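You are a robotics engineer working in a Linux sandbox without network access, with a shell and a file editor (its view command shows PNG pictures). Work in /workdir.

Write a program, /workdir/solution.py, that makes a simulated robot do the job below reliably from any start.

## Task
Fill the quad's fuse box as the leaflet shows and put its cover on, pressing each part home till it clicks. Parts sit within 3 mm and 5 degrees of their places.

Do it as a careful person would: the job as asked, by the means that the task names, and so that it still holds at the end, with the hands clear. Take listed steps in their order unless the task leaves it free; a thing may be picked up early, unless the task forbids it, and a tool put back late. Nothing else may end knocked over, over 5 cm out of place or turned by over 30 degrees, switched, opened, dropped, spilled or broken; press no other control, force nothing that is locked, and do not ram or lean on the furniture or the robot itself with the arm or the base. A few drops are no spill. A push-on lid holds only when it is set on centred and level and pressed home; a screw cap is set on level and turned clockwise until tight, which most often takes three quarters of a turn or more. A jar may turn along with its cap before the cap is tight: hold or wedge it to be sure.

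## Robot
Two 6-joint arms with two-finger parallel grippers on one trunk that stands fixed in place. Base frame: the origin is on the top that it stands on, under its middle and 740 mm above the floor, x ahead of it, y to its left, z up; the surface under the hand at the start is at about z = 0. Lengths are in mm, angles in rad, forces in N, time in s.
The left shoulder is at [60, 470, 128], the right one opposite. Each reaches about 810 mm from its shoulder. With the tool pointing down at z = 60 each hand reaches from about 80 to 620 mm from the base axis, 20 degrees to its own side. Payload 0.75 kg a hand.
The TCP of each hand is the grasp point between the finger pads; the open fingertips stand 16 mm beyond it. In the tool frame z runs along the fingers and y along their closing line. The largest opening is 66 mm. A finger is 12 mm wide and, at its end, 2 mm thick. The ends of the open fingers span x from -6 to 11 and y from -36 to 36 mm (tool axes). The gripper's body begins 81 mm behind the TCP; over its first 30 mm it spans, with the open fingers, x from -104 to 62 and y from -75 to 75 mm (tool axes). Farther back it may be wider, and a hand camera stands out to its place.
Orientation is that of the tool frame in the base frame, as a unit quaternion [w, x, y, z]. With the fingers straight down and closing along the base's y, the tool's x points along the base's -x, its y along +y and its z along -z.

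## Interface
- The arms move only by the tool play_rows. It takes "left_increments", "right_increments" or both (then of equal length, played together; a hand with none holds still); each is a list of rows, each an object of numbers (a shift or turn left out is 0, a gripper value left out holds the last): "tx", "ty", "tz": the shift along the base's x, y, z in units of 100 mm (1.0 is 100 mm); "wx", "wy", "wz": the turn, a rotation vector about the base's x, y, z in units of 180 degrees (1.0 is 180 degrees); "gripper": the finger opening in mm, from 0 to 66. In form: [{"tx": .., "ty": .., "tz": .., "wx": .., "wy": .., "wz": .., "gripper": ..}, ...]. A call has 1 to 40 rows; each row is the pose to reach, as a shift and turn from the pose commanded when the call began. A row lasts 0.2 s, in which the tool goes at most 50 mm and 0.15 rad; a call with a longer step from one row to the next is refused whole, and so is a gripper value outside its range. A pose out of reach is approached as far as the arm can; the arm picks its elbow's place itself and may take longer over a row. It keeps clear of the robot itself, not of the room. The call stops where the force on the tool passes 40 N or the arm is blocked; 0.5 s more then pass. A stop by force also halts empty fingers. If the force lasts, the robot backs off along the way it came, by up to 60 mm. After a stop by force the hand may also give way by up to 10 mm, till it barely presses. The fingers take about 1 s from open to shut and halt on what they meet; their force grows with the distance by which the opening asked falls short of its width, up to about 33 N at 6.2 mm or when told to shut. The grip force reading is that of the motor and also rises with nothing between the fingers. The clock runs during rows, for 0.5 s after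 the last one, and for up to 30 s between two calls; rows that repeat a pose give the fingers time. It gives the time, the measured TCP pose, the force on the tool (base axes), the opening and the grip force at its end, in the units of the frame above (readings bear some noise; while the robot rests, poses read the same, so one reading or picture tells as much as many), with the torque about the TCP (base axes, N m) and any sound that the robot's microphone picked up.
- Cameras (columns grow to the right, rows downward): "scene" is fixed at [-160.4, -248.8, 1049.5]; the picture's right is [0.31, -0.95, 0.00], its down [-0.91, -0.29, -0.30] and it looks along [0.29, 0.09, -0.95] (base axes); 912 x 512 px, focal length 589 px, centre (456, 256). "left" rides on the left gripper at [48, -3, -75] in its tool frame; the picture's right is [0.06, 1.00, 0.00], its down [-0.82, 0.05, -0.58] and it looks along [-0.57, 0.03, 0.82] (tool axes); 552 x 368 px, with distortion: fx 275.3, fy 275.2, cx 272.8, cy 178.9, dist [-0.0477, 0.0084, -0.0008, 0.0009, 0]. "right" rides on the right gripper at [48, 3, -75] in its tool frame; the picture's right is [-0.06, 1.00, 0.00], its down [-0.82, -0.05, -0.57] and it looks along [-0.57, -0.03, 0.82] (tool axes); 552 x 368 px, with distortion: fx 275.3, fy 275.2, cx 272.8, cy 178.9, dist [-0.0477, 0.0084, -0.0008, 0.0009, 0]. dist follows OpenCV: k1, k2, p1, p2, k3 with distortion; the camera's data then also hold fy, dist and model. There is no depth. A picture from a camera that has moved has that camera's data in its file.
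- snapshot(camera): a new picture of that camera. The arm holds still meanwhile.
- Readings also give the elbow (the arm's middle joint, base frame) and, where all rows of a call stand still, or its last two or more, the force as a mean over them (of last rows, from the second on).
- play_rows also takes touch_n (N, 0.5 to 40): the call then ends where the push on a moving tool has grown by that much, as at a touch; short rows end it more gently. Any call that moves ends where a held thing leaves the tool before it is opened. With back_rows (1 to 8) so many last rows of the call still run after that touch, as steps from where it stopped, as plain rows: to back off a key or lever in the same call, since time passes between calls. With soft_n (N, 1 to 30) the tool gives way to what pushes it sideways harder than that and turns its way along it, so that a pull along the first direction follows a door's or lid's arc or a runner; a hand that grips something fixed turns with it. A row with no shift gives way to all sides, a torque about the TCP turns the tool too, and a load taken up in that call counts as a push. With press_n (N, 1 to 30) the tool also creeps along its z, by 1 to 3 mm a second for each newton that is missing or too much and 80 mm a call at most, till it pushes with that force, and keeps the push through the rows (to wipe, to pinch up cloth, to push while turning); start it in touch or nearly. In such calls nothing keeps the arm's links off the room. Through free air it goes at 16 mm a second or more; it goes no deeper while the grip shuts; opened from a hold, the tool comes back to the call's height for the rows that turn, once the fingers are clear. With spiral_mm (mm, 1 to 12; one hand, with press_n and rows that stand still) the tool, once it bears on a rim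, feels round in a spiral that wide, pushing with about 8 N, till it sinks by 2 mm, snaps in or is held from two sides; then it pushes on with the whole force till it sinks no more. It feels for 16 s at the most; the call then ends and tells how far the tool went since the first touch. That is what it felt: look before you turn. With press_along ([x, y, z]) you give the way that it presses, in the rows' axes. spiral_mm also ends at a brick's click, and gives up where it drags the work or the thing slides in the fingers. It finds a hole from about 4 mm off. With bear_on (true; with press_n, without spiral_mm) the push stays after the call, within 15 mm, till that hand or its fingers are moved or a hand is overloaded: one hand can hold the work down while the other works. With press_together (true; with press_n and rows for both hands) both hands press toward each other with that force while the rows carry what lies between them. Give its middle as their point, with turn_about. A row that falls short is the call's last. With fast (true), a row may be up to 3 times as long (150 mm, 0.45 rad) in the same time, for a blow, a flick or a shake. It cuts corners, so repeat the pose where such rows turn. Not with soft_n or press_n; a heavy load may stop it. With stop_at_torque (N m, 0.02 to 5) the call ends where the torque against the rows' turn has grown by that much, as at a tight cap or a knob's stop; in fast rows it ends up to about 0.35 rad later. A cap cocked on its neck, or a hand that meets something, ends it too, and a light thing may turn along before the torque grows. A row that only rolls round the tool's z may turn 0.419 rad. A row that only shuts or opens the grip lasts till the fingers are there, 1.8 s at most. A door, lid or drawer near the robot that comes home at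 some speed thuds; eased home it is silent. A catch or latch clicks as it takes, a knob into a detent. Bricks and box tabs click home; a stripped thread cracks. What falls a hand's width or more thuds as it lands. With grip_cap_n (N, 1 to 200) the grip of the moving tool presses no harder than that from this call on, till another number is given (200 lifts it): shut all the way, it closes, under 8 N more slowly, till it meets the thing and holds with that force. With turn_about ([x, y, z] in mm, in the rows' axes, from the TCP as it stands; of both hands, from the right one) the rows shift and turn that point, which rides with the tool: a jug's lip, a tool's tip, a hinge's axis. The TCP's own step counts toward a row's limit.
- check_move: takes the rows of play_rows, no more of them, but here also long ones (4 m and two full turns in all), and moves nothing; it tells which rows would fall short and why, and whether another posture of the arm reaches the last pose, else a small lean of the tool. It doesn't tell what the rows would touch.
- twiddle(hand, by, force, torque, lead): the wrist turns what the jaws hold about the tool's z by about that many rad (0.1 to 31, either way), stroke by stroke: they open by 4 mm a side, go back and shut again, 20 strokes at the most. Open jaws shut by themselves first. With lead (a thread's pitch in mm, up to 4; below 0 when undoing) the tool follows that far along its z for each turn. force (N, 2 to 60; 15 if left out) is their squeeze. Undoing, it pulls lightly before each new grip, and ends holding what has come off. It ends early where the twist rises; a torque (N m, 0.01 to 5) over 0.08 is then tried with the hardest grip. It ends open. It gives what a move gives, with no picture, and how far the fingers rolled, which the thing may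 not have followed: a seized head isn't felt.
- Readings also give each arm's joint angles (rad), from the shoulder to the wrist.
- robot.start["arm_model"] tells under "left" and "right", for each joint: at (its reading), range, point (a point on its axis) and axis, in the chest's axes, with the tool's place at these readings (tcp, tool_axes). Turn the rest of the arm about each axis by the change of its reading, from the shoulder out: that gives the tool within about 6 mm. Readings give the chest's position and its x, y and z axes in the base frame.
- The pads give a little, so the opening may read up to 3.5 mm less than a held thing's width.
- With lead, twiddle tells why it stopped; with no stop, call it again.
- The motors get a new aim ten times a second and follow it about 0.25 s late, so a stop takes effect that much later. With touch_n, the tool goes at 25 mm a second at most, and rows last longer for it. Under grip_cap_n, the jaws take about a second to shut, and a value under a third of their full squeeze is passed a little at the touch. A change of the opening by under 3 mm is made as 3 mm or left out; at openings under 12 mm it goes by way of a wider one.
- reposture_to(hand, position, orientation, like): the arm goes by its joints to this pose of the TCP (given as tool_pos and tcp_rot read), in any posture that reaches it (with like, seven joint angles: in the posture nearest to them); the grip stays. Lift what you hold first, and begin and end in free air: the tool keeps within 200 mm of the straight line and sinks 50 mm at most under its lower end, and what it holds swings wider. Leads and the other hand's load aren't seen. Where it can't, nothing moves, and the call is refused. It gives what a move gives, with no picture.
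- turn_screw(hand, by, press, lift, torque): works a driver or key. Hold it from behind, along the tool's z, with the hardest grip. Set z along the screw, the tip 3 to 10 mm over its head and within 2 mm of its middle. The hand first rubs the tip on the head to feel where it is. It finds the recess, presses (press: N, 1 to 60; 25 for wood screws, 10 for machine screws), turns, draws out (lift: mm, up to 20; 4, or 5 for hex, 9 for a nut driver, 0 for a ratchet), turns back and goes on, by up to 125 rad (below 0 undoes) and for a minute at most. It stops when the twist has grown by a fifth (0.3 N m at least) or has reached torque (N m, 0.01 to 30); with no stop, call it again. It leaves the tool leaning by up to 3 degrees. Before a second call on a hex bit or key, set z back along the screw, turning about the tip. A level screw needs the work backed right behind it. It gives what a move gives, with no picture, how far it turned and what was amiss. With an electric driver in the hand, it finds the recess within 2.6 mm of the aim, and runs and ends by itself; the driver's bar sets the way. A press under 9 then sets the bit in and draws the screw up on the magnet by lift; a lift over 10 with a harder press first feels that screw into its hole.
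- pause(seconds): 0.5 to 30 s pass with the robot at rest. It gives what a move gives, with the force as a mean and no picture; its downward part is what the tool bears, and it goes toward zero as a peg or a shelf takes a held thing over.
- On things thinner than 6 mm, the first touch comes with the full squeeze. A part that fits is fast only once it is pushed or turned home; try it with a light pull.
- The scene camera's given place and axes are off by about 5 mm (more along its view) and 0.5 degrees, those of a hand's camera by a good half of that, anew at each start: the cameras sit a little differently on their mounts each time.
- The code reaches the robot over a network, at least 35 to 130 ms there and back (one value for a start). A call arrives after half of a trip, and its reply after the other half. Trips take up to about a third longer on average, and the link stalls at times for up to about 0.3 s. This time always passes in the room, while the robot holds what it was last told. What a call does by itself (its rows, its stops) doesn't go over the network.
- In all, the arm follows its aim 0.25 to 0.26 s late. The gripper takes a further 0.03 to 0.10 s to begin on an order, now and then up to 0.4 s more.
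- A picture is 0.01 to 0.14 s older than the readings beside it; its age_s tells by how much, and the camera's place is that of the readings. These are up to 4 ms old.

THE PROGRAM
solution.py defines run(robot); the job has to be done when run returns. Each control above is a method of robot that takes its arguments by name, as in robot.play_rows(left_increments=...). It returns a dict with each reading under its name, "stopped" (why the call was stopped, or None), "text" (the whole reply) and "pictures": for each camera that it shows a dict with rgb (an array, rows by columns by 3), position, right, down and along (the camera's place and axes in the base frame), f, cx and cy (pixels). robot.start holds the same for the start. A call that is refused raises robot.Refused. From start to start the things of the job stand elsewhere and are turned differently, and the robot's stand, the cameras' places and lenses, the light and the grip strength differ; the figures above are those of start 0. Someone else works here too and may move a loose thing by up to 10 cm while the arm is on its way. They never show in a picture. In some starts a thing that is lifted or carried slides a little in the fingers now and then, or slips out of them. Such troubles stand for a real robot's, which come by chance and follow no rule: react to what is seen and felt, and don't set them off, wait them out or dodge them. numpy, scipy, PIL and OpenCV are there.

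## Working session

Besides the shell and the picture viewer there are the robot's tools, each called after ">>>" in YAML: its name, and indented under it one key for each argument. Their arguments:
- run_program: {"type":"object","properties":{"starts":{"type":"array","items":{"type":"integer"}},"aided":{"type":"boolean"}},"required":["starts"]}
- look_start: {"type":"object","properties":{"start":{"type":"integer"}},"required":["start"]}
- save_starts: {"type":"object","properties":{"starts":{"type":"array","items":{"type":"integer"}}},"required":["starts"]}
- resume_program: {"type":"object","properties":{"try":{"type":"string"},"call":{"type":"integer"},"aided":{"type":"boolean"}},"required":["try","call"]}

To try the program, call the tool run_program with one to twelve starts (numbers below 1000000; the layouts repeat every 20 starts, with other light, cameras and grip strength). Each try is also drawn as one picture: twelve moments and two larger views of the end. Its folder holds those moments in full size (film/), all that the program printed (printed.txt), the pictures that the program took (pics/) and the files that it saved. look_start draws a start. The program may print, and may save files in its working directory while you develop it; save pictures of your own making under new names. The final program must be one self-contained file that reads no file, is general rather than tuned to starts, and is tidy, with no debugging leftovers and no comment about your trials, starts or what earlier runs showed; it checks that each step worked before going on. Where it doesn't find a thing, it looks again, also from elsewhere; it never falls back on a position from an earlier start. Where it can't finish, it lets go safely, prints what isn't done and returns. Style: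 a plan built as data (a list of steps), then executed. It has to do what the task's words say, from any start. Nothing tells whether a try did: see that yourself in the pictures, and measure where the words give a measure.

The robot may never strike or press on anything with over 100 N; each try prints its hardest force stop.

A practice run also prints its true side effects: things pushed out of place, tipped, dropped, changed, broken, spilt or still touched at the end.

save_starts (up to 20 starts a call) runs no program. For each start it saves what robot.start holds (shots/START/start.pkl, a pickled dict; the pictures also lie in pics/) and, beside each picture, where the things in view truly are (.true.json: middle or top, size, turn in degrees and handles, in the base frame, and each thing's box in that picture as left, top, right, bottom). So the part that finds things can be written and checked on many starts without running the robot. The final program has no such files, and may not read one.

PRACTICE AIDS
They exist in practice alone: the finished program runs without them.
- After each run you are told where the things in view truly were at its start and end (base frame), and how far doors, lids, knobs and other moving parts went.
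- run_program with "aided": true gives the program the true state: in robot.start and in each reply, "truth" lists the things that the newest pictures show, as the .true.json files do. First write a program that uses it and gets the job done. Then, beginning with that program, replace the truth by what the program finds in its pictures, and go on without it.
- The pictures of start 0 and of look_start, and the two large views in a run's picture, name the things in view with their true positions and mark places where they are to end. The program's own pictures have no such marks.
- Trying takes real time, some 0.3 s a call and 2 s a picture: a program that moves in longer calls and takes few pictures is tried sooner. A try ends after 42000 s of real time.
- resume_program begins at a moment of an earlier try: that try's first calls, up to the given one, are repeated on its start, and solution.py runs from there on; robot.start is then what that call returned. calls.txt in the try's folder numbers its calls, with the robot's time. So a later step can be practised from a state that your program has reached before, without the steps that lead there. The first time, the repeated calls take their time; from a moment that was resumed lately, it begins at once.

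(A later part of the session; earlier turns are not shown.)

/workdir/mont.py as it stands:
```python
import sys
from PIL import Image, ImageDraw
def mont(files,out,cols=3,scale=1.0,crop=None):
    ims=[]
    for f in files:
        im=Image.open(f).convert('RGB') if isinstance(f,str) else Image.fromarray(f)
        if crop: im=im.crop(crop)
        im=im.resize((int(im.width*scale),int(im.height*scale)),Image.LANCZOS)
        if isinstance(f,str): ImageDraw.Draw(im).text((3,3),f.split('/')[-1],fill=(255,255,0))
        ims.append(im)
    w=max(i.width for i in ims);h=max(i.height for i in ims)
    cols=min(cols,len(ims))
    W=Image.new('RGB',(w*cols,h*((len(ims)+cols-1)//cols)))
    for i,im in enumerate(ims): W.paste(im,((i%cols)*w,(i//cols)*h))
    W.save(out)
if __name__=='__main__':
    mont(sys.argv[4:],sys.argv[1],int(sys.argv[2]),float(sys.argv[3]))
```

```bash
cd /workdir && cat src/a_core.py src/b_edges.py
```

```text
"""Fills the quad's fuse box as its leaflet shows and puts the cover on.

The things are found by fitting models of their shapes to the cameras' pictures. Each part is
steered to its seat by the hand's camera, felt into it and pressed till it clicks. The steps are
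listed in plan(); lengths are in mm, and poses are 4 x 4 frames.
"""
import contextlib
import copy
import itertools
from collections import namedtuple

import cv2
import numpy as np
from scipy import optimize, special
from scipy.spatial.transform import Rotation


# ---------------------------------------------------------------- frames

QUARTERS = (0, 90, 180, 270)


def frame(rot=None, pos=(0, 0, 0)):
    out = np.eye(4)
    if rot is not None:
        out[:3, :3] = rot
    out[:3, 3] = pos
    return out


def shift(x=0.0, y=0.0, z=0.0):
    return frame(None, (x, y, z))


def turn(axis, degrees):
    return frame(Rotation.from_euler(axis, degrees, degrees=True).as_matrix())


def inv(pose):
    return frame(pose[:3, :3].T, -pose[:3, :3].T @ pose[:3, 3])


def place(pose, points):
    return np.asarray(points, float) @ pose[:3, :3].T + pose[:3, 3]


def twist(vector):
    """The frame for a shift (first three, mm) and a rotation vector (last three)."""
    return frame(Rotation.from_rotvec(vector[3:]).as_matrix(), vector[:3])


def untwist(pose):
    return np.r_[pose[:3, 3], Rotation.from_matrix(pose[:3, :3]).as_rotvec()]


def heading(pose):
    return np.degrees(np.arctan2(pose[1, 0], pose[0, 0]))


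def tilt(pose):
    return np.degrees(np.arccos(np.clip(pose[2, 2], -1, 1)))


def upright(pose, height):
    return shift(pose[0, 3], pose[1, 3], height) @ turn("z", heading(pose))


def apart(pose, other):
    """The distance between two frames, seen from above."""
    return np.linalg.norm((pose - other)[:2, 3])


def blend(pose, other, share):
    return pose @ twist(share * untwist(inv(pose) @ other))


def grid_of(*axes):
    """All offsets on a grid; each axis is given as its reach and its step."""
    values = [np.arange(-int(reach / step), int(reach / step) + 1) * float(step) for reach, step in axes]
    return np.stack(np.meshgrid(*values, indexing="ij"), -1).reshape(-1, len(axes))


def reading_pose(reply, side):
    w, x, y, z = reply[side + "_tcp_rot"]
    return frame(Rotation.from_quat([x, y, z, w]).as_matrix(), reply[side + "_tool_pos"])


# ---------------------------------------------------------------- pictures

class View:
    """One picture with its lens, the place of its camera as read, and a mask of what to ignore."""

    def __init__(self, picture):
        self.rgb = np.asarray(picture["rgb"], np.float32)
        self.height, self.width = self.rgb.shape[:2]
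        self.focal = np.array([picture["f"], picture.get("fy", picture["f"])], float)
        self.centre = np.array([picture["cx"], picture["cy"]], float)
        self.dist = np.array(picture.get("dist", np.zeros(5)), float)
        u, _, vt = np.linalg.svd(np.array([picture["right"], picture["down"], picture["along"]], float).T)
        self.pose = frame(u @ vt, picture["position"])
        self.mask = np.zeros((self.height, self.width), np.float32)
        self.wood = None

    def without(self, mask):
        other = copy.copy(self)
        other.mask = np.maximum(self.mask, mask)
        return other

    def against(self, wood):
        """The picture with the bench's own tones made known, against which small things are told from their likes."""
        other = copy.copy(self)
        other.wood = wood
        return other

    def pixels(self, points):
        """Where points of the camera's frame lie in the picture."""
        depth = np.maximum(points[..., 2], 1e-3)
        x, y = np.clip(points[..., 0] / depth, -1.6, 1.6), np.clip(points[..., 1] / depth, -1.6, 1.6)
        k1, k2, p1, p2, k3 = self.dist[:5]
        r2 = x * x + y * y
        gain = 1 + r2 * (k1 + r2 * (k2 + r2 * k3))
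        bent = np.stack([x * gain + 2 * p1 * x * y + p2 * (r2 + 2 * x * x),
                         y * gain + 2 * p2 * x * y + p1 * (r2 + 2 * y * y)], -1)
        return bent * self.focal + self.centre

    def project(self, pose, points):
        return self.pixels(place(pose, points))

    def rays(self, pixels):
        """Directions in the camera's frame, with a depth of one."""
        pixels = np.asarray(pixels, float)
        rays = np.concatenate([(pixels - self.centre) / self.focal, np.ones(pixels.shape[:-1] + (1,))], -1)
        for _ in range(8):
            rays[..., :2] += (pixels - self.pixels(rays)) / self.focal
        return rays

    def inside(self, pixels, margin=0):
        return ((pixels >= margin) & (pixels <= np.array([self.width, self.height]) - 1 - margin)).all(-1)


def sample(image, pixels, border=cv2.BORDER_REPLICATE):
    """The image's values at fractional pixels, for any shape of pixel array."""
    flat = np.asarray(pixels, np.float32).reshape(-1, 2)
    count = len(flat)
    grid = np.zeros((-(-max(count, 1) // 1024) * 1024, 2), np.float32)
    grid[:count] = flat
    values = cv2.remap(image, grid.reshape(-1, 1024, 2), None, cv2.INTER_LINEAR, borderMode=border)
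    return values.reshape((-1,) + image.shape[2:])[:count].reshape(np.shape(pixels)[:-1] + image.shape[2:])


def vertex(before, peak, after):
    """The offset of a parabola's top from the middle one of three values."""
    bend = np.minimum(before - 2 * peak + after, -1e-9)
    return np.clip(0.5 * (before - after) / bend, -0.5, 0.5)


def misfits(view, pose, marks):
    return ((view.project(pose, marks[0]) - marks[1]) * marks[2]).sum(-1)


def fit_pose(view, pose, marks, prior, spread, scale):
    """Moves a thing's pose (in the camera's frame) till its points lie on their marks.

    marks holds the points, the pixels where they were seen, the direction along which each was
    measured and its weight. Returns the pose and the misfits in pixels.
    """
    stiffness, steps = np.diag(1 / np.asarray(spread, float)), np.diag([1e-2] * 3 + [1e-4] * 3)
    for _ in range(6):
        error = misfits(view, pose, marks)
        slope = np.stack([(misfits(view, pose @ twist(step), marks) - error) / step.sum() for step in steps], 1)
        trust = np.sqrt(marks[3]) / (1 + (error / scale) ** 2) / max(0.5 * scale, 0.35)
        system = np.vstack([slope * trust[:, None], stiffness])
        wanted = -np.r_[error * trust, stiffness @ untwist(inv(prior) @ pose)]
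        pose = pose @ twist(np.linalg.lstsq(system, wanted, rcond=None)[0])
    return pose, misfits(view, pose, marks)


def join(*marks):
    return tuple(np.concatenate(column) for column in zip(*marks))


# ---------------------------------------------------------------- edges of known shapes

Block = namedtuple("Block", "low high colour skip radius", defaults=[0.0])
PAINT = "top side foot"
BENCH = grid_of((407, 11), (600, 11), (0, 1)) + (253, 0, 0)
REDNESS, YELLOWNESS = np.array([(0.775, -1.225, 0.45), (0.6, 0.4, -1)], np.float32)


def block(x, y, z, colour, skip="", radius=0.0):
    """A cuboid from half widths or ranges; skip names the levels whose edges don't show, radius rounds them."""
    low, high = np.array([(-v, v) if np.isscalar(v) else v for v in (x, y, z)], float).T
    return Block(low, high, colour, skip, radius)


def moved(blocks, y):
    return [b._replace(low=b.low + (0, y, 0), high=b.high + (0, y, 0)) for b in blocks]


def solid(blocks):
    return [b for b in blocks if (b.high - b.low).min() > 0.3]


def bounds(blocks):
    return np.min([b.low for b in blocks], 0), np.max([b.high for b in blocks], 0)


def cast(eye, rays, blocks, inset=0.0):
    """How far along each ray the first block lies, which it is, and along which axis its face looks."""
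    rays = np.where(np.abs(rays) < 1e-9, 1e-9, rays)
    a = (np.array([b.low for b in blocks]) + inset - eye)[:, None] / rays
    b = (np.array([b.high for b in blocks]) - inset - eye)[:, None] / rays
    near, leave = np.minimum(a, b), np.maximum(a, b).min(2)
    enter = np.where((near.max(2) < leave) & (leave > 0), near.max(2), np.inf)
    which, index = enter.argmin(0), np.arange(len(rays))
    return enter[which, index], which, near[which, index].argmax(1)


def hidden(eye, points, blocks):
    """Which points lie behind one of the solid blocks, seen from the eye."""
    return cast(eye, points - eye, solid(blocks), 0.08)[0] < 1


def line_points(start, end, step, trim=1.0):
    length = np.linalg.norm(end - start)
    count = max(1, int(round((length - 2 * trim) / step)))
    along = length / 2 + ((np.arange(count) + 0.5) / count - 0.5) * max(length - 2 * trim, 0)
    tangent = (end - start) / length
    return start + along[:, None] * tangent, np.tile(tangent, (count, 1))


def ring(x, y, z, steps=(3, 2), trim=2.5, middle=0.0):
    """Points and directions round a level rectangle."""
    corners = np.array([(x, y, z), (-x, y, z), (-x, -y, z), (x, -y, z)], float) + (middle, 0, 0)
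    return join(*[line_points(corners[i], corners[i - 1], steps[i % 2], trim) for i in range(4)])


def block_edges(view, pose, blocks, step):
    """Points and directions of the edges that the camera can see and tell apart."""
    eye = inv(pose)[:3, 3]
    found = [(np.zeros((0, 3)),) * 3]
    for low, high, _, skip, radius in blocks:
        ends = np.array([low, high])
        for axis, i, j in itertools.product(range(3), (0, 1), (0, 1)):
            a, b = [k for k in range(3) if k != axis]
            level = "side" if axis == 2 else ("foot", "top")[j]
            if level in skip or high[axis] - low[axis] < 1.5:
                continue
            start, end = low.copy(), high.copy()
            start[a] = end[a] = ends[i, a]
            start[b] = end[b] = ends[j, b]
            facing = [(eye[a] - start[a]) * (2 * i - 1) > 0, (eye[b] - start[b]) * (2 * j - 1) > 0]
            if not any(facing) or (radius and all(facing)):
                continue
            spots, ways = line_points(start, end, step, 1 + radius)
            corner = np.zeros(3)
            corner[[a, b]] = 2 * i - 1, 2 * j - 1
            outward = np.cross(ways[0], eye - start)
            rounding = radius * (outward * np.sign(outward @ corner) / np.linalg.norm(outward) - corner)
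            if all(facing):
                here = view.project(pose, spots)
                along = view.project(pose, spots + ways) - here
                along /= np.linalg.norm(along, axis=1, keepdims=True) + 1e-9
                keep = np.ones(len(spots), bool)
                for k, side in ((a, i), (b, j)):
                    across = spots.copy()
                    across[:, k] = ends[1 - side, k]
                    gap = view.project(pose, across) - here
                    keep &= np.abs(gap[:, 0] * along[:, 1] - gap[:, 1] * along[:, 0]) > 3.5
                spots, ways = spots[keep], ways[keep]
            found.append((spots, ways, spots + rounding))
    sharp, tangents, points = join(*found)
    keep = ~hidden(eye, sharp, blocks)
    return points[keep], tangents[keep]


def edge_frames(view, pose, points, tangents):
    here = view.project(pose, points)
    along = view.project(pose, points + 0.5 * tangents) - here
    size = np.linalg.norm(along, axis=1, keepdims=True) + 1e-9
    along = along / size
    return here, along, np.c_[-along[:, 1], along[:, 0]], 2 * size[:, 0]


def edge_marks(view, pose, edges, reach, floor=4.0, sort="step"):
    """Looks across each edge point for the nearest "step" in colour, "rise" in light or thin "red" line."""
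    points, tangents = edges
    here, along, normal, size = edge_frames(view, pose, points, tangents)
    keep = view.inside(here, 3) & (place(pose, points)[:, 2] > 15) & (size > 0.35) & (sample(view.mask, here) < 0.5)
    points, here, along, normal = points[keep], here[keep], along[keep], normal[keep]
    offsets = np.arange(-reach - 0.5, reach + 0.6, 0.5)
    span = np.arange(-5.5, 5.6) if sort == "red" else np.arange(-2.5, 2.6)

    def profile(across):
        grid = here[:, None, None] + (offsets + across)[:, None, None] * normal[:, None, None]
        return sample(view.rgb, grid + span[:, None] * along[:, None, None]).mean(2)

    if sort == "red":
        steep = ((profile(-1) + profile(0) + profile(1)) / 3 - (profile(-4) + profile(4)) / 2) @ REDNESS
    else:
        change = (profile(1) + profile(0.5) - profile(-0.5) - profile(-1)) / 2
        steep = change.sum(2) / np.sqrt(3) if sort == "rise" else np.linalg.norm(change, axis=2)
    middle = steep[:, 1:-1]
    peaks = (middle >= steep[:, :-2]) & (middle > steep[:, 2:]) & (middle > floor)
    merit = peaks * np.sqrt(np.abs(middle)) * np.exp(-0.5 * (offsets[1:-1] / (0.6 * reach)) ** 2)
    rows, best = np.arange(len(points)), merit.argmax(1) + 1
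    found = offsets[best] + 0.5 * vertex(steep[rows, best - 1], steep[rows, best], steep[rows, best + 1])
    weights = peaks.any(1) * np.clip(steep[rows, best] / (4 * floor), 0, 1)
    return points, here + found[:, None] * normal, normal, weights


def support(marks, misfit, within=1.0):
    """The share of the points looked for that were found where the fitted pose puts them."""
    return float(((marks[3] > 0) & (np.abs(misfit) < within)).sum() / max(len(misfit), 1))


def closeness(marks, misfit):
    """Like the support, but faint marks and those that lie a little off count less."""
    return float((marks[3] / (1 + (misfit / 0.6) ** 2)).sum() / max(len(misfit), 1))


# ---------------------------------------------------------------- colours of known shapes

def tones(rgb):
    """Brightness and two colour contrasts, on a scale where light and colour cast only add a constant."""
    axes = np.array([(0.2, 0.2, 0.2), (1, -1, 0), (0.5, 0.5, -1)], np.float32)
    return np.log(np.asarray(rgb, np.float32) + 12) @ axes.T


def beside(shown, wood):
    """Tones by how much greyer or yellower than the bench they are, which shadows don't change."""
    return np.clip(shown - wood, (0, 0, -0.25), (0, 0, 0.3)).astype(np.float32)


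def bench_tones(view):
    pixels = view.project(inv(view.pose), BENCH)
    shown = tones(sample(view.rgb, pixels)[view.inside(pixels) & (sample(view.mask, pixels) < 0.5)])
    return np.median(shown[shown[:, 2] > np.percentile(shown[:, 2], 25)], 0)


def free_in(view, points):
    """Which points of the base's frame the picture shows to be free, by the bare bench behind them."""
    pixels = view.project(inv(view.pose), points)
    shown = tones(sample(cv2.GaussianBlur(view.rgb, (0, 0), 1.5), pixels)) - bench_tones(view)
    bare = np.linalg.norm(shown * (0.2, 1.4, 1), axis=-1) < 0.12
    return bare & view.inside(pixels) & (sample(view.mask, pixels) < 0.5)


def blurred(values, weight, sigma):
    """Blurs the values where they have weight; the blurred weight is the last channel."""
    both = cv2.GaussianBlur(np.dstack([values * weight[..., None], weight]).astype(np.float32), (0, 0), sigma)
    both[..., :-1] /= both[..., -1:] + 1e-4
    return both


def skin(eye, blocks, blur):
    """Points all over a shape as seen from the eye, and the blurred tones that they should show."""
    low, high = bounds(blocks)
    corners = np.array(list(itertools.product(*zip(low, high))))
    corners[:, 2] = np.minimum(corners[:, 2], eye[2] - 30)
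    spread = (eye + (corners - eye) * (eye[2] / (eye[2] - corners[:, 2:])))[:, :2]
    step = max(blur / 3, 0.8)
    xs, ys = (np.arange(max(a, c - 40), min(b, d + 40), step)
              for a, b, c, d in zip(spread.min(0), spread.max(0), low, high))
    if eye[2] < 10 or min(len(xs), len(ys)) < 2:
        return np.zeros((2, 0, 3))
    grid = np.stack(np.meshgrid(xs, ys, [0.0], indexing="ij"), -1)[:, :, 0]
    rays = grid.reshape(-1, 3) - eye
    depth, which, axis = join(*[cast(eye, some, blocks) for some in np.array_split(rays, 1 + len(rays) // 1000)])
    colours = np.array([b.colour or (np.nan,) * 3 for b in blocks], float)[which]
    known = np.isfinite(depth) & np.isfinite(colours[:, 0])
    shown = np.nan_to_num(tones(np.where(axis[:, None] == 2, colours, 0.68 * np.maximum(colours - (15, 22, 32), 0))))
    wanted = blurred(shown.reshape(grid.shape), known.reshape(grid.shape[:2]) * 1.0, blur / step).reshape(-1, 4)
    keep = known & (wanted[:, 3] > 0.7)
    return eye + depth[keep, None] * rays[keep], wanted[keep, :3]


def likeness(view, image, poses, points, wanted):
    """For each pose, from -1 to 1, how like the wanted tones the picture is. Hidden points count against it."""
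    scores = []
    if view.wood is not None:
        wanted = beside(wanted, tones(WOOD))
    lens = np.array([(view.focal[0], 0, view.centre[0]), (0, view.focal[1], view.centre[1]), (0, 0, 1)])
    points = np.c_[points, np.ones(len(points))].astype(np.float32).T
    for part in np.array_split((lens @ poses[:, :3]).astype(np.float32), 1 + len(poses) // 2000):
        rays = part @ points
        depth = np.maximum(rays[:, 2], 1e-3)
        values = cv2.remap(image, rays[:, 0] / depth, rays[:, 1] / depth, cv2.INTER_LINEAR)
        weight = values[..., 3]
        total = weight.sum(1) + 1e-3
        seen = values[..., :3] * weight[..., None]
        a, b = np.einsum("nmc->nc", seen), weight @ wanted
        both = np.einsum("nmc,mc->n", seen, wanted) - (a * b).sum(1) / total
        power = (np.einsum("nmc,nmc->n", seen, values[..., :3]) + weight @ (wanted ** 2).sum(1)
                 - (a * a + b * b - (view.wood is not None) * (a - b) ** 2).sum(1) / total)
        scores.append(2 * both / (power + (len(wanted) - total) * wanted.var(0).sum() * 0.5))
    return np.concatenate(scores)


def plain(view, sigma):
    """The picture's tones without the lens's distortion, blurred."""
    grid = np.stack(np.meshgrid(np.arange(view.width), np.arange(view.height)), -1)
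    pixels = view.pixels(np.dstack([(grid - view.centre) / view.focal, np.ones(grid.shape[:2])]))
    free = sample(1 - view.mask, pixels, cv2.BORDER_CONSTANT)
    shown = tones(view.rgb) if view.wood is None else beside(tones(view.rgb), view.wood)
    out = blurred(sample(shown, pixels), free, sigma)
    out[..., 3] = free
    return out


def twists(vectors):
    poses = np.tile(np.eye(4), (len(vectors), 1, 1))
    poses[:, :3, :3], poses[:, :3, 3] = Rotation.from_rotvec(vectors[:, 3:]).as_matrix(), vectors[:, :3]
    return poses


def climb(pose, spread, blurs, scorer_for):
    """Searches about that spread round a pose for the best score, from coarse to fine."""
    dice, spread = np.random.default_rng(0), np.asarray(spread, float)
    mean, scatter, score = np.zeros(6), np.eye(6), -1.0
    for blur in blurs:
        scorer = scorer_for(pose @ twist(mean * spread), blur)
        if scorer is None:
            return pose, -1.0
        for _ in range(5):
            tries = np.r_[[mean], dice.multivariate_normal(mean, scatter, 450)]
            scores = scorer(pose @ twists(tries * spread))
            elite = tries[np.argsort(0.002 * (tries ** 2).sum(1) - scores)[:40]]
            scatter = 0.25 * scatter + 0.75 * (elite - mean).T @ (elite - mean) / len(elite)
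            mean, score = elite.mean(0), scores.max()
        scatter = scatter + 0.007 * np.eye(6)
    return pose @ twist(mean * spread), float(score)


def colour_scorer(view, pose, blocks, blur):
    """A function that scores poses near this one by a shape's colours, if enough of it is in view."""
    points, wanted = skin(inv(pose)[:3, 3], blocks, blur)
    pixels = view.project(pose, points)
    keep = np.flatnonzero(view.inside(pixels) & (sample(view.mask, pixels) < 0.5))
    if len(keep) < 60:
        return None
    keep = np.random.default_rng(0).permutation(keep)[:900]
    image = plain(view, blur * view.focal[0] / max(np.median(place(pose, points[keep])[:, 2]), 40))
    return lambda poses: likeness(view, image, poses, points[keep], wanted[keep])


def match(view, pose, blocks, spread, blurs=(6, 3, 1.5)):
    """Finds the pose, within about that spread, at which a shape's colours fit the picture best."""
    return climb(pose, spread, blurs, lambda best, blur: colour_scorer(view, best, blocks, blur))


def ridges(view, hue, width):
    """How strongly each pixel stands out as part of a line of that hue, up to that wide."""
    tinged = cv2.GaussianBlur(view.rgb @ hue, (0, 0), 1.5)
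    return cv2.morphologyEx(tinged, cv2.MORPH_TOPHAT, cv2.getStructuringElement(cv2.MORPH_ELLIPSE, (width, width)))


def match_lines(view, pose, spread, points, hue):
    """Finds the pose, within about that spread, that puts these points on thin lines of that hue."""
    ridge = ridges(view, hue, 13)
    ridge = np.clip((ridge - np.median(ridge)) * 60 / view.rgb.mean(), 0, 1.5 if hue is REDNESS else 5)

    def scorer_for(best, blur):
        pixels = view.project(best, points)
        shown = points[view.inside(pixels, 8) & (sample(view.mask, pixels) < 0.5)]
        image = cv2.GaussianBlur(ridge / max(ridge.max(), 1), (0, 0), blur) * max(1, blur / 2)

        def scorer(poses):
            moved_points = shown @ poses[:, :3, :3].transpose(0, 2, 1) + poses[:, None, :3, 3]
            return sample(image, view.pixels(moved_points), cv2.BORDER_CONSTANT).mean(1)

        return scorer if len(shown) >= 20 else None

    return climb(pose, spread, (7, 4, 1.5), scorer_for)[0]


def fitness(view, pose, blocks):
    scorer = colour_scorer(view, pose, blocks, 2)
    return float(scorer(pose[None])[0]) if scorer else -1.0


def sweep(view, blocks, height, turns, count=3):
    """The likeliest few places for a shape that stands anywhere on the bench, in the camera's frame."""
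    spots = BENCH + (0, 0, height)
    seen = place(inv(view.pose), spots)
    spots = spots[view.inside(view.pixels(seen)) & (seen[:, 2] > 50) & (np.abs(seen[:, :2]).max(1) < 1.2 * seen[:, 2])]
    if len(spots) == 0:
        return []
    points, wanted = skin(np.array([0, 0, 5000.0]), blocks, 6)
    keep = np.random.default_rng(0).permutation(len(points))[:160]
    image = plain(view, 5 * view.focal[0] / np.median(place(inv(view.pose), spots)[:, 2]))
    vectors = np.zeros((len(spots) * len(turns), 6))
    vectors[:, :3], vectors[:, 5] = np.repeat(spots, len(turns), 0), np.tile(np.radians(turns), len(spots))
    poses = inv(view.pose) @ twists(vectors)
    scores, found = likeness(view, image, poses, points[keep], wanted[keep]), []
    for _ in range(count):
        best = scores.argmax()
        found.append(poses[best])
        same = np.linalg.norm(vectors[:, :2] - vectors[best, :2], axis=1) < 40
        scores[same & (np.cos(vectors[:, 5] - vectors[best, 5]) > 0)] = -1
    return found
```

```bash
cd /workdir && cat t_res.py fc1.py fc2.py dev.py; cat lint.py; ls runs | tail -30
```

```text
import json
def _cover(r): return [(t['centre'],t['tilt'],t['yaw']) for t in r.get('truth',[]) or [] if 'cover' in t['name']]
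def _dropc(job, part, k):
    job.take(part); hand=job.hand
    goal=shift(z=15)@job.over_seat(part,part.kind.prongs+52)
    start,way=hand.pose,between(hand.pose,goal)
    n=12; parts=np.arange(1,n+1)/n
    rows=[row_of(between(hand.command,advanced(advanced(start,way*p**2*(3-2*p)),hand.lag))) for p in parts]
    rows[k]['gripper']=58.
    rows=rows[:k+4]
    hand.take(job.robot.play_rows(**{hand.side+'_increments':rows})); hand.command=hand.pose; hand.slack=np.zeros(6); hand.least_opening=0
    job.held=None
    job.withdraw()
    job.clear(); r=job.robot.snapshot(camera='scene')
    print('drop',k,'call',len(job.robot.log),_cover(r))
    return _cover(r)
def _job(robot):
    global LOG
    LOG=open('notes.txt','w'); now=robot.start; robot=Rec(robot)
    n=os.getcwd().split('start')[-1].split('_')[0]
    robot.start=pickle.load(open(f'/workdir/shots/{n}/start.pkl','rb'))
    job=Job(robot)
    for h in job.hands: h.take(now); h.command=h.pose
    o={5:(100,0),11:(150,-50),12:(150,-50),14:(150,-50),16:(150,-50)}.get(int(n)%20,(0,0))
    job.box.guess=shift(131+o[0],-97+o[1],33)
    job.sources['relays'].guess=shift(106+o[0],-306+o[1],19); job.sources['relays'].parts={}
    f=job.sources['fuses']; f.guess=shift(131+o[0],163+o[1],19); f.parts={20:fuse(COLOURS['white'])}; f.colours={20:'white'}
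    steps=plan()
    for s in steps[3:10]: job.box.parts[s[2].seat[1,3]]=seated(s[2].body)
    return job,robot,steps
def run(robot):
    job,robot,steps=_job(robot); rng=np.random.default_rng()
    try:
        c=[]
        def d(job,part): c[:]=_dropc(job,part,int(rng.integers(3,11)))
        for _ in range(3):
            job.attempt(Job.find,'cover')
            job.attempt(d,steps[-2][2])
            if not c or c[0][1]>2 or c[0][0][2]>24: break
        for hand in job.hands:
            for lo in LOOKOUTS[:1 if hand.side=='left' else 3]: job.view_from(hand,lo)
        job.clear()
    finally: robot.save()
import pickle,glob,sys,time
for f in sorted(glob.glob('/workdir/src/[a-z]_*.py'))+['/workdir/dbg.py']: exec(compile(open(f).read(),f,'exec'))
from mont import mont
LIES = [shift(z=25 if degrees % 180 else COVER_HEIGHT / 2) @ turn("y", degrees) @ shift(z=-COVER_HEIGHT / 2) for degrees in QUARTERS]
WALLS=[block(25,87,(0,COVER_HEIGHT),GLASS,"foot")]
def track_fallen(view,pose,prior,spread):
    view=view.without(glare(view))
    for reach in (5,4,2.5):
        sets=[edge_marks(view,pose,block_edges(view,pose,WALLS,3),reach,1.8),edge_marks(view,pose,RIM,reach,0.6,"red")]
        pose,misfit=fit_pose(view,pose,join(*sets),prior,spread,reach/3)
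    ms=np.split(misfit,[len(sets[0][0])])
    return pose,[support(s,m) for s,m in zip(sets,ms)]+[closeness(s,m/1.5) for s,m in zip(sets,ms)]+[len(sets[1][0])/len(RIM[0])]
def data():
    out=[]
    for d in sorted(glob.glob('runs/04[1-8]_*')):
        start,log=pickle.load(open(d+'/log.pkl','rb'))
        v=View(start['pictures']['right']); tips=find_fingers(v,inv(v.pose)@reading_pose(start,'right')@TIP,66)[0]
        S=[r for n,k,r in log if n=='snapshot' and k['camera']=='right'][-3:]
        for r in (S[0],S[2]):
            v=View(r['pictures']['right']); v=v.without(finger_mask(v,tips,66))
            out.append((d[5:],v,[(t['centre'],t['tilt'],t['yaw']) for t in r['truth'] if 'cover' in t['name']]))
    return out
if __name__=='__main__':
  ims=[]
  for d,v,tr in data():
    t=time.time(); res=[]
    for rough in sweep(v,COVER+bench(40,102,0),0,range(-90,90,10)):
        rough=match(v,rough,COVER+bench(40,102,0),(6,6,6,.04,.04,.08),(5,2.5))[0]
        for k,lie in enumerate(LIES):
            s=match_lines(v,rough@lie,(6,15,6,.04,.04,.06),RIM[0],REDNESS)
            p,m=track_fallen(v,s,s,(4,8,8,.04,.1,.04))
            res.append((m[0]+m[1],k,np.array(m),p))
    res.sort(key=lambda r:-r[0])
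    print(d,tr,round(time.time()-t,1))
    for r in res[:3]:
        W=v.pose@r[3]; print('   ',r[1],r[2],place(W,(0,0,23)).round(),round(tilt(W)))
    p=res[0][3]; ims.append(draw(v,[(p,WALLS),(p,RIM)],None,1))
  mont(ims,'/tmp/m.png',4,.75)
exec(open('fc1.py').read().split("if __name__")[0])
BANDS = [block(x, y, (0, 4), None) for x, y in (((24.5, 25.3), 87), ((-25.3, -24.5), 87), (25, (86.5, 87.3)), (25, (-87.3, -86.5)))]
BODY=[block(25,87,(4,COVER_HEIGHT),GLASS)]
def rimmed(view,pose):
    dim = hidden(inv(pose)[:3, 3], np.array([(b.low + b.high) / 2 for b in BANDS]), BODY)
    wanted = np.max([shade(view, pose, [b], 0) * (0.35 if d else 1) for b, d in zip(BANDS, dim)], 0)
    near = (shade(view, pose, COVER, 25) > 0) & (view.mask < 0.5)
    tinged = cv2.GaussianBlur(view.rgb @ REDNESS, (0, 0), 1.5)
    ridge = cv2.morphologyEx(tinged, cv2.MORPH_TOPHAT, cv2.getStructuringElement(cv2.MORPH_ELLIPSE, (17, 17)))
    return np.corrcoef(np.sqrt(cv2.GaussianBlur(wanted,(0,0),1.7)[near]), np.sqrt(ridge[near]))[0, 1] if near.sum()>500 else 0
if __name__=='__main__':
  ims=[]
  for d,v,tr in data():
    t=time.time(); res=[]
    for rough in sweep(v,COVER+bench(40,102,0),0,range(-90,90,10)):
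        rough=match(v,rough,COVER+bench(40,102,0),(6,6,6,.04,.04,.08),(5,2.5))[0]
        for k,lie in enumerate(LIES):
            s=match_lines(v,rough@lie,(6,15,6,.04,.04,.06),RIM[0],REDNESS)
            p,m=track_fallen(v,s,s,(4,8,8,.04,.1,.04))
            m=np.array(m+[rimmed(v,p)]); z=place(v.pose@p,(0,0,23))[2]
            res.append((m[0]+m[3]+2*m[5]-max(0,abs(z-24)-12)/30,k,m,p))
    res.sort(key=lambda r:-r[0])
    print(d,tr,round(time.time()-t,1))
    seen=set()
    for r in res:
        if r[1] in seen or len(seen)>1: continue
        seen.add(r[1]); W=v.pose@r[3]; print('   ',round(r[0],2),r[1],r[2],place(W,(0,0,23)).round(),round(tilt(W)))
    p=res[0][3]; ims.append(draw(v,[(p,WALLS),(p,RIM)],None,1))
  mont(ims,'/tmp/m.png',4,.75)

NOTES=[]
def _truth(job,hand,part):
    key=part.colour or part.name.split()[-1]
    tr=[t for t in hand.reply.get('truth',[]) or [] if key in t['name']]
    return sorted(tr,key=lambda t:np.linalg.norm(t['centre']-hand.pose[:3,3]))[:1]
def _note(self,tag,*a):
    n=len(self.robot.log); P=lambda *x: print(n,' '.join(' '.join(map(str,x)).split()),file=LOG,flush=True)
    if tag=='see':
        thing,view,pose,merit,wide,prior=a
        sl=slot_marks(view,pose,2,thing.shape())[3] if isinstance(thing,Box) else np.zeros(0)
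        P(f'see {thing.name} m {merit:.2f} w {wide[0]} sl {(sl>0).sum()//2}/{len(sl)//2}',pd(inv(prior)@pose).round(1))
        draw(view,[(pose,CROWN),(pose,RIM)] if thing.name=='cover' else [(pose,thing.shape())],f'd{n:03d}_see')
        NOTES.append((n,tag,thing.name,view.pose@pose,view.pose@prior,merit,list(thing.parts),len(thing.blocks)==1,self.held))
    elif tag=='feel':
        part,view,pose,share,hand,still=a
        P(f'feel {part.name} s {share:.2f} {"S"*int(still)}',pd(self.grasp@inv(hand.mount)@pose).round(1),hand.opening)
        draw(view,[(pose,CROWN),(pose,RIM)] if part.name=='cover' else [(pose,part.body+part.kind.extras)],f'd{n:03d}_feel')
        NOTES.append((n,tag,part.name,inv(hand.mount)@pose,self.held,share,self.grasp,hand.mount,np.packbits(view.mask>.5)))
    elif tag=='shifted':
        view,pose,share,change=a; P(f'shifted s {share:.2f}',change[:3].round(1),np.degrees(change[3:]).round(1)); draw(view,[(pose,CROWN)],f'd{n:03d}_shift')
    elif tag=='strays':
        view,strays=a; tr=[(t['centre'],t['tilt'],t['yaw']) for t in self.hand.reply.get('truth',[]) or [] if 'relay' in t['name']]
        P('strays',view.pose[:3,3].round(),[('S' if s.rest is ON_SIDE else 'H' if s.rest is ON_HEAD else 'P' if s.rest is ON_PINS else 'R',*s.guess[:3,3].round().astype(int).tolist(),round(heading(s.guess)),round(tilt(s.guess))) for s in strays[:4]],tr)
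        draw(view,[(inv(view.pose)@s.guess,s.blocks) for s in strays[:3]],f'd{n:03d}_strays')
    elif tag=='neighbours':
        stray,nb=a; draw(stray.view,[(inv(stray.view.pose)@p,b) for p,b in nb],f'd{n:03d}_nb')
    elif tag=='survey':
        thing,station,hits,number=a; P('survey',thing.name,station[0] and station[0].side,station[1],[(round(h[0]+.55,2),*h[2][:2,3].round().astype(int).tolist()) for h in hits if h[1]==number])
    elif tag in('colours','fault'):
        P(tag,*a)
        if tag=='fault': print(n,'FAULT',str(a[0])[:100])
    else:
        hand,part=a[:2]; Q=inv(self.seat(part))@hand.pose@self.held; off,h=self.offset(part)
        P(tag,*([a[2].round(1)] if len(a)>2 else []),off.round(1),'h',h.round(1),pd(Q)[3:].round(1),hand.force.round(0),hand.reply.get('heard') or '',*[(t['centre'],t['tilt'],t['yaw']) for t in _truth(self,hand,part)],(hand.reply['stopped'] or '')[-90:])
        NOTES.append((n,tag,part.name,off,h,pd(Q),hand.force,hand.reply.get('heard')))
Job.note=_note
_play=Hand.play
def _play2(self,commands,grip=None,slack=None):
    try: _play(self,commands,grip,slack)
    finally:
        r=self.reply; n=len(self.robot.log)
        if 'out of reach' in r['text']: print(n,'SHORT',[l for l in r['text'].split('\n') if 'out of reach' in l][0][55:],file=LOG)
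        if r.get('heard') not in (None,'snap'): print(n,'HEARD',r['heard'])
        NOTES.append((n,'play',self.side,self.lag,self.pose,self.joints,self.touching,r['stopped']))
Hand.play=_play2
_run=run
def run(robot):
    global LOG
    LOG=open('notes.txt','w'); robot=Rec(robot)
    try: _run(robot); robot.snapshot(camera='scene')
    finally: import resource; print('MB',resource.getrusage(0).ru_maxrss//1024,end=' '); robot.save(); pickle.dump(NOTES,open('notes.pkl','wb')); print('cpu',round(os.times()[0]))
import ast,re,collections
src=open('solution.py').read(); tree=ast.parse(src)
words=collections.Counter(re.findall(r'[A-Za-z_]\w*',src))
for n in ast.walk(tree):
    if isinstance(n,(ast.FunctionDef,ast.ClassDef)) and words[n.name]<2 and not n.name.startswith('__'): print('unused def',n.name)
    if isinstance(n,ast.FunctionDef):
        st={x.id for x in ast.walk(n) if isinstance(x,ast.Name) and isinstance(x.ctx,ast.Store)}|{a.arg for a in n.args.args}
        ld={x.id for x in ast.walk(n) if isinstance(x,ast.Name) and isinstance(x.ctx,ast.Load)}
        u=st-ld-{'_','self'}
        if u: print('unused local',n.name,u)
for n in tree.body:
    if isinstance(n,ast.Assign):
        for x in ast.walk(n.targets[0]):
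            if isinstance(x,ast.Name) and words[x.id]<2: print('unused const',x.id)
for a in set(re.findall(r'self\.(\w+)',src)):
    if len(re.findall(r'\.'+a+r'\b',src))<2 and words[a]<2: print('attr',a)
for i,l in enumerate(src.split('\n'),1):
    if len(l)>120: print(i,len(l),l.strip()[:150])
print(len(src.split('\n')),'lines', [w for w in ('open(','note','pickle','truth','print(') if w in src], src.count('print('))
036_start1126
036_start1133
036_start1134
037_start1145
037_start1148
037_start1149
037_start1150
037_start1151
037_start1153
037_start1155
037_start1157
037_start1158
037_start1159
037_start1160
037_start1166
038_start1148
038_start1150
038_start1153
038_start1159
038_start1168
038_start1188
040_start1145
041_start1145
042_start1149
043_start1151
044_start1155
045_start1157
046_start1160
047_start1166
048_start1153
```

```bash
cd /workdir && cat dbg.py; cat ed.py; cat mont.py; cat calls.py
```

```text
import pickle, os
np.set_printoptions(precision=2,suppress=True,linewidth=220)
class Rec:
    def __init__(s,robot): s.r=robot; s.start=robot.start; s.Refused=robot.Refused; s.log=[]; s.f=open('log.tmp','wb')
    def __getattr__(s,n):
        def f(**k):
            r=getattr(s.r,n)(**k); s.log.append(n); pickle.dump((n,k,r),s.f); return r
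        return f
    def save(s):
        s.f.close(); f=open('log.tmp','rb'); pickle.dump((s.start,[pickle.load(f) for _ in s.log]),open('log.pkl','wb')); os.remove('log.tmp')
def draw(view,items,name,s=2):
    im=cv2.resize((255*(view.rgb/255.)**.75).astype(np.uint8),None,fx=s,fy=s,interpolation=cv2.INTER_CUBIC)
    for k,(pose,blocks) in enumerate(items):
        edges=block_edges(view,pose,blocks,2.5) if isinstance(blocks,list) else blocks
        here,al,n,_=edge_frames(view,pose,*edges)
        for p,a in zip(here,al):
            if abs(p).max()<2000: cv2.line(im,tuple((((p-a*1.+.5)*s-.5)*16).astype(int).tolist()),tuple((((p+a*1.+.5)*s-.5)*16).astype(int).tolist()),[(0,255,255),(255,0,255),(255,255,255)][k%3],1,cv2.LINE_AA,4)
    if name: cv2.imwrite(name+".jpg",im[...,::-1])
    return im
def pd(T):
    u=untwist(T); return np.r_[u[:3],np.degrees(u[3:])]
def rep(f,a,b,n=1):
    p='/workdir/src/'+f if not f.endswith('dev.py') else '/workdir/'+f
    s=open(p).read(); assert s.count(a)>=1,('missing',a[:60]); assert n!=1 or s.count(a)==1,('many',a[:60])
    open(p,'w').write(s.replace(a,b))
import sys
from PIL import Image, ImageDraw
def mont(files,out,cols=3,scale=1.0,crop=None):
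    ims=[]
    for f in files:
        im=Image.open(f).convert('RGB') if isinstance(f,str) else Image.fromarray(f)
        if crop: im=im.crop(crop)
        im=im.resize((int(im.width*scale),int(im.height*scale)),Image.LANCZOS)
        if isinstance(f,str): ImageDraw.Draw(im).text((3,3),f.split('/')[-1],fill=(255,255,0))
        ims.append(im)
    w=max(i.width for i in ims);h=max(i.height for i in ims)
    cols=min(cols,len(ims))
    W=Image.new('RGB',(w*cols,h*((len(ims)+cols-1)//cols)))
    for i,im in enumerate(ims): W.paste(im,((i%cols)*w,(i//cols)*h))
    W.save(out)
if __name__=='__main__':
    mont(sys.argv[4:],sys.argv[1],int(sys.argv[2]),float(sys.argv[3]))
import pickle,sys,numpy as np
run=sys.argv[1]; a,b=int(sys.argv[2]),int(sys.argv[3])
start,log=pickle.load(open(f'runs/{run}/log.pkl','rb'))
for i in range(a-1,min(b,len(log))):
    n,k,r=log[i]
    if n=='play_rows':
        s=[x for x in k if 'incre' in x][0].split('_')[0]; print(i+1,s,len(k[s+'_increments']),np.round(r[s+'_tool_pos']),np.round(r[s+'_tcp_rot'],2),np.round(r[s+'_force']),r[s+'_opening'],r.get('heard') or '',(r['stopped'] or '')[:150])
    elif n=='check_move': print(i+1,'check',list(k)[0][:5],r['text'][:130])
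    else: print(i+1,n,k)
```

```bash
cd /workdir && for d in runs/04[1-8]_*; do echo $d $(tail -3 $d/printed.txt | cut -c1-200); done; ls runs/041_start1145/pics | tail; cat > /tmp/m1.py <<'E'
import glob
from mont import mont
fs=[]
for d in sorted(glob.glob('runs/04[1-8]_*')):
    fs.append(sorted(glob.glob(d+'/pics/*_scene.png'))[-1])
mont(fs,'/tmp/m.png',3,.9,crop=(130,60,760,512))
E
PYTHONPATH=. python /tmp/m1.py
```

```text
runs/041_start1145 drop 10 call 25 [([234.0, -132.0, 62.0], 18, -91.0)]
runs/042_start1149 drop 8 call 31 [([274.0, -177.0, 23.0], 180, -105.0)]
runs/043_start1151 drop 8 call 24 [([419.0, -215.0, 23.0], 180, -99.0)]
runs/044_start1155 drop 8 call 25 [([249.0, -177.0, 27.0], 94, -143.0)]
runs/045_start1157 drop 9 call 24 [([293.0, -162.0, 25.0], 90, -101.0)]
runs/046_start1160 drop 9 call 34 [([227.0, -179.0, 23.0], 180, -123.0)]
runs/047_start1166 drop 8 call 24 [([236.0, -167.0, 23.0], 180, -99.0)]
runs/048_start1153 drop 7 call 34 [([232.0, -176.0, 23.0], 180, -81.0)]
466_scene.json
466_scene.png
468_left.json
468_left.png
471_right.json
471_right.png
473_right.json
473_right.png
475_right.json
475_right.png
```

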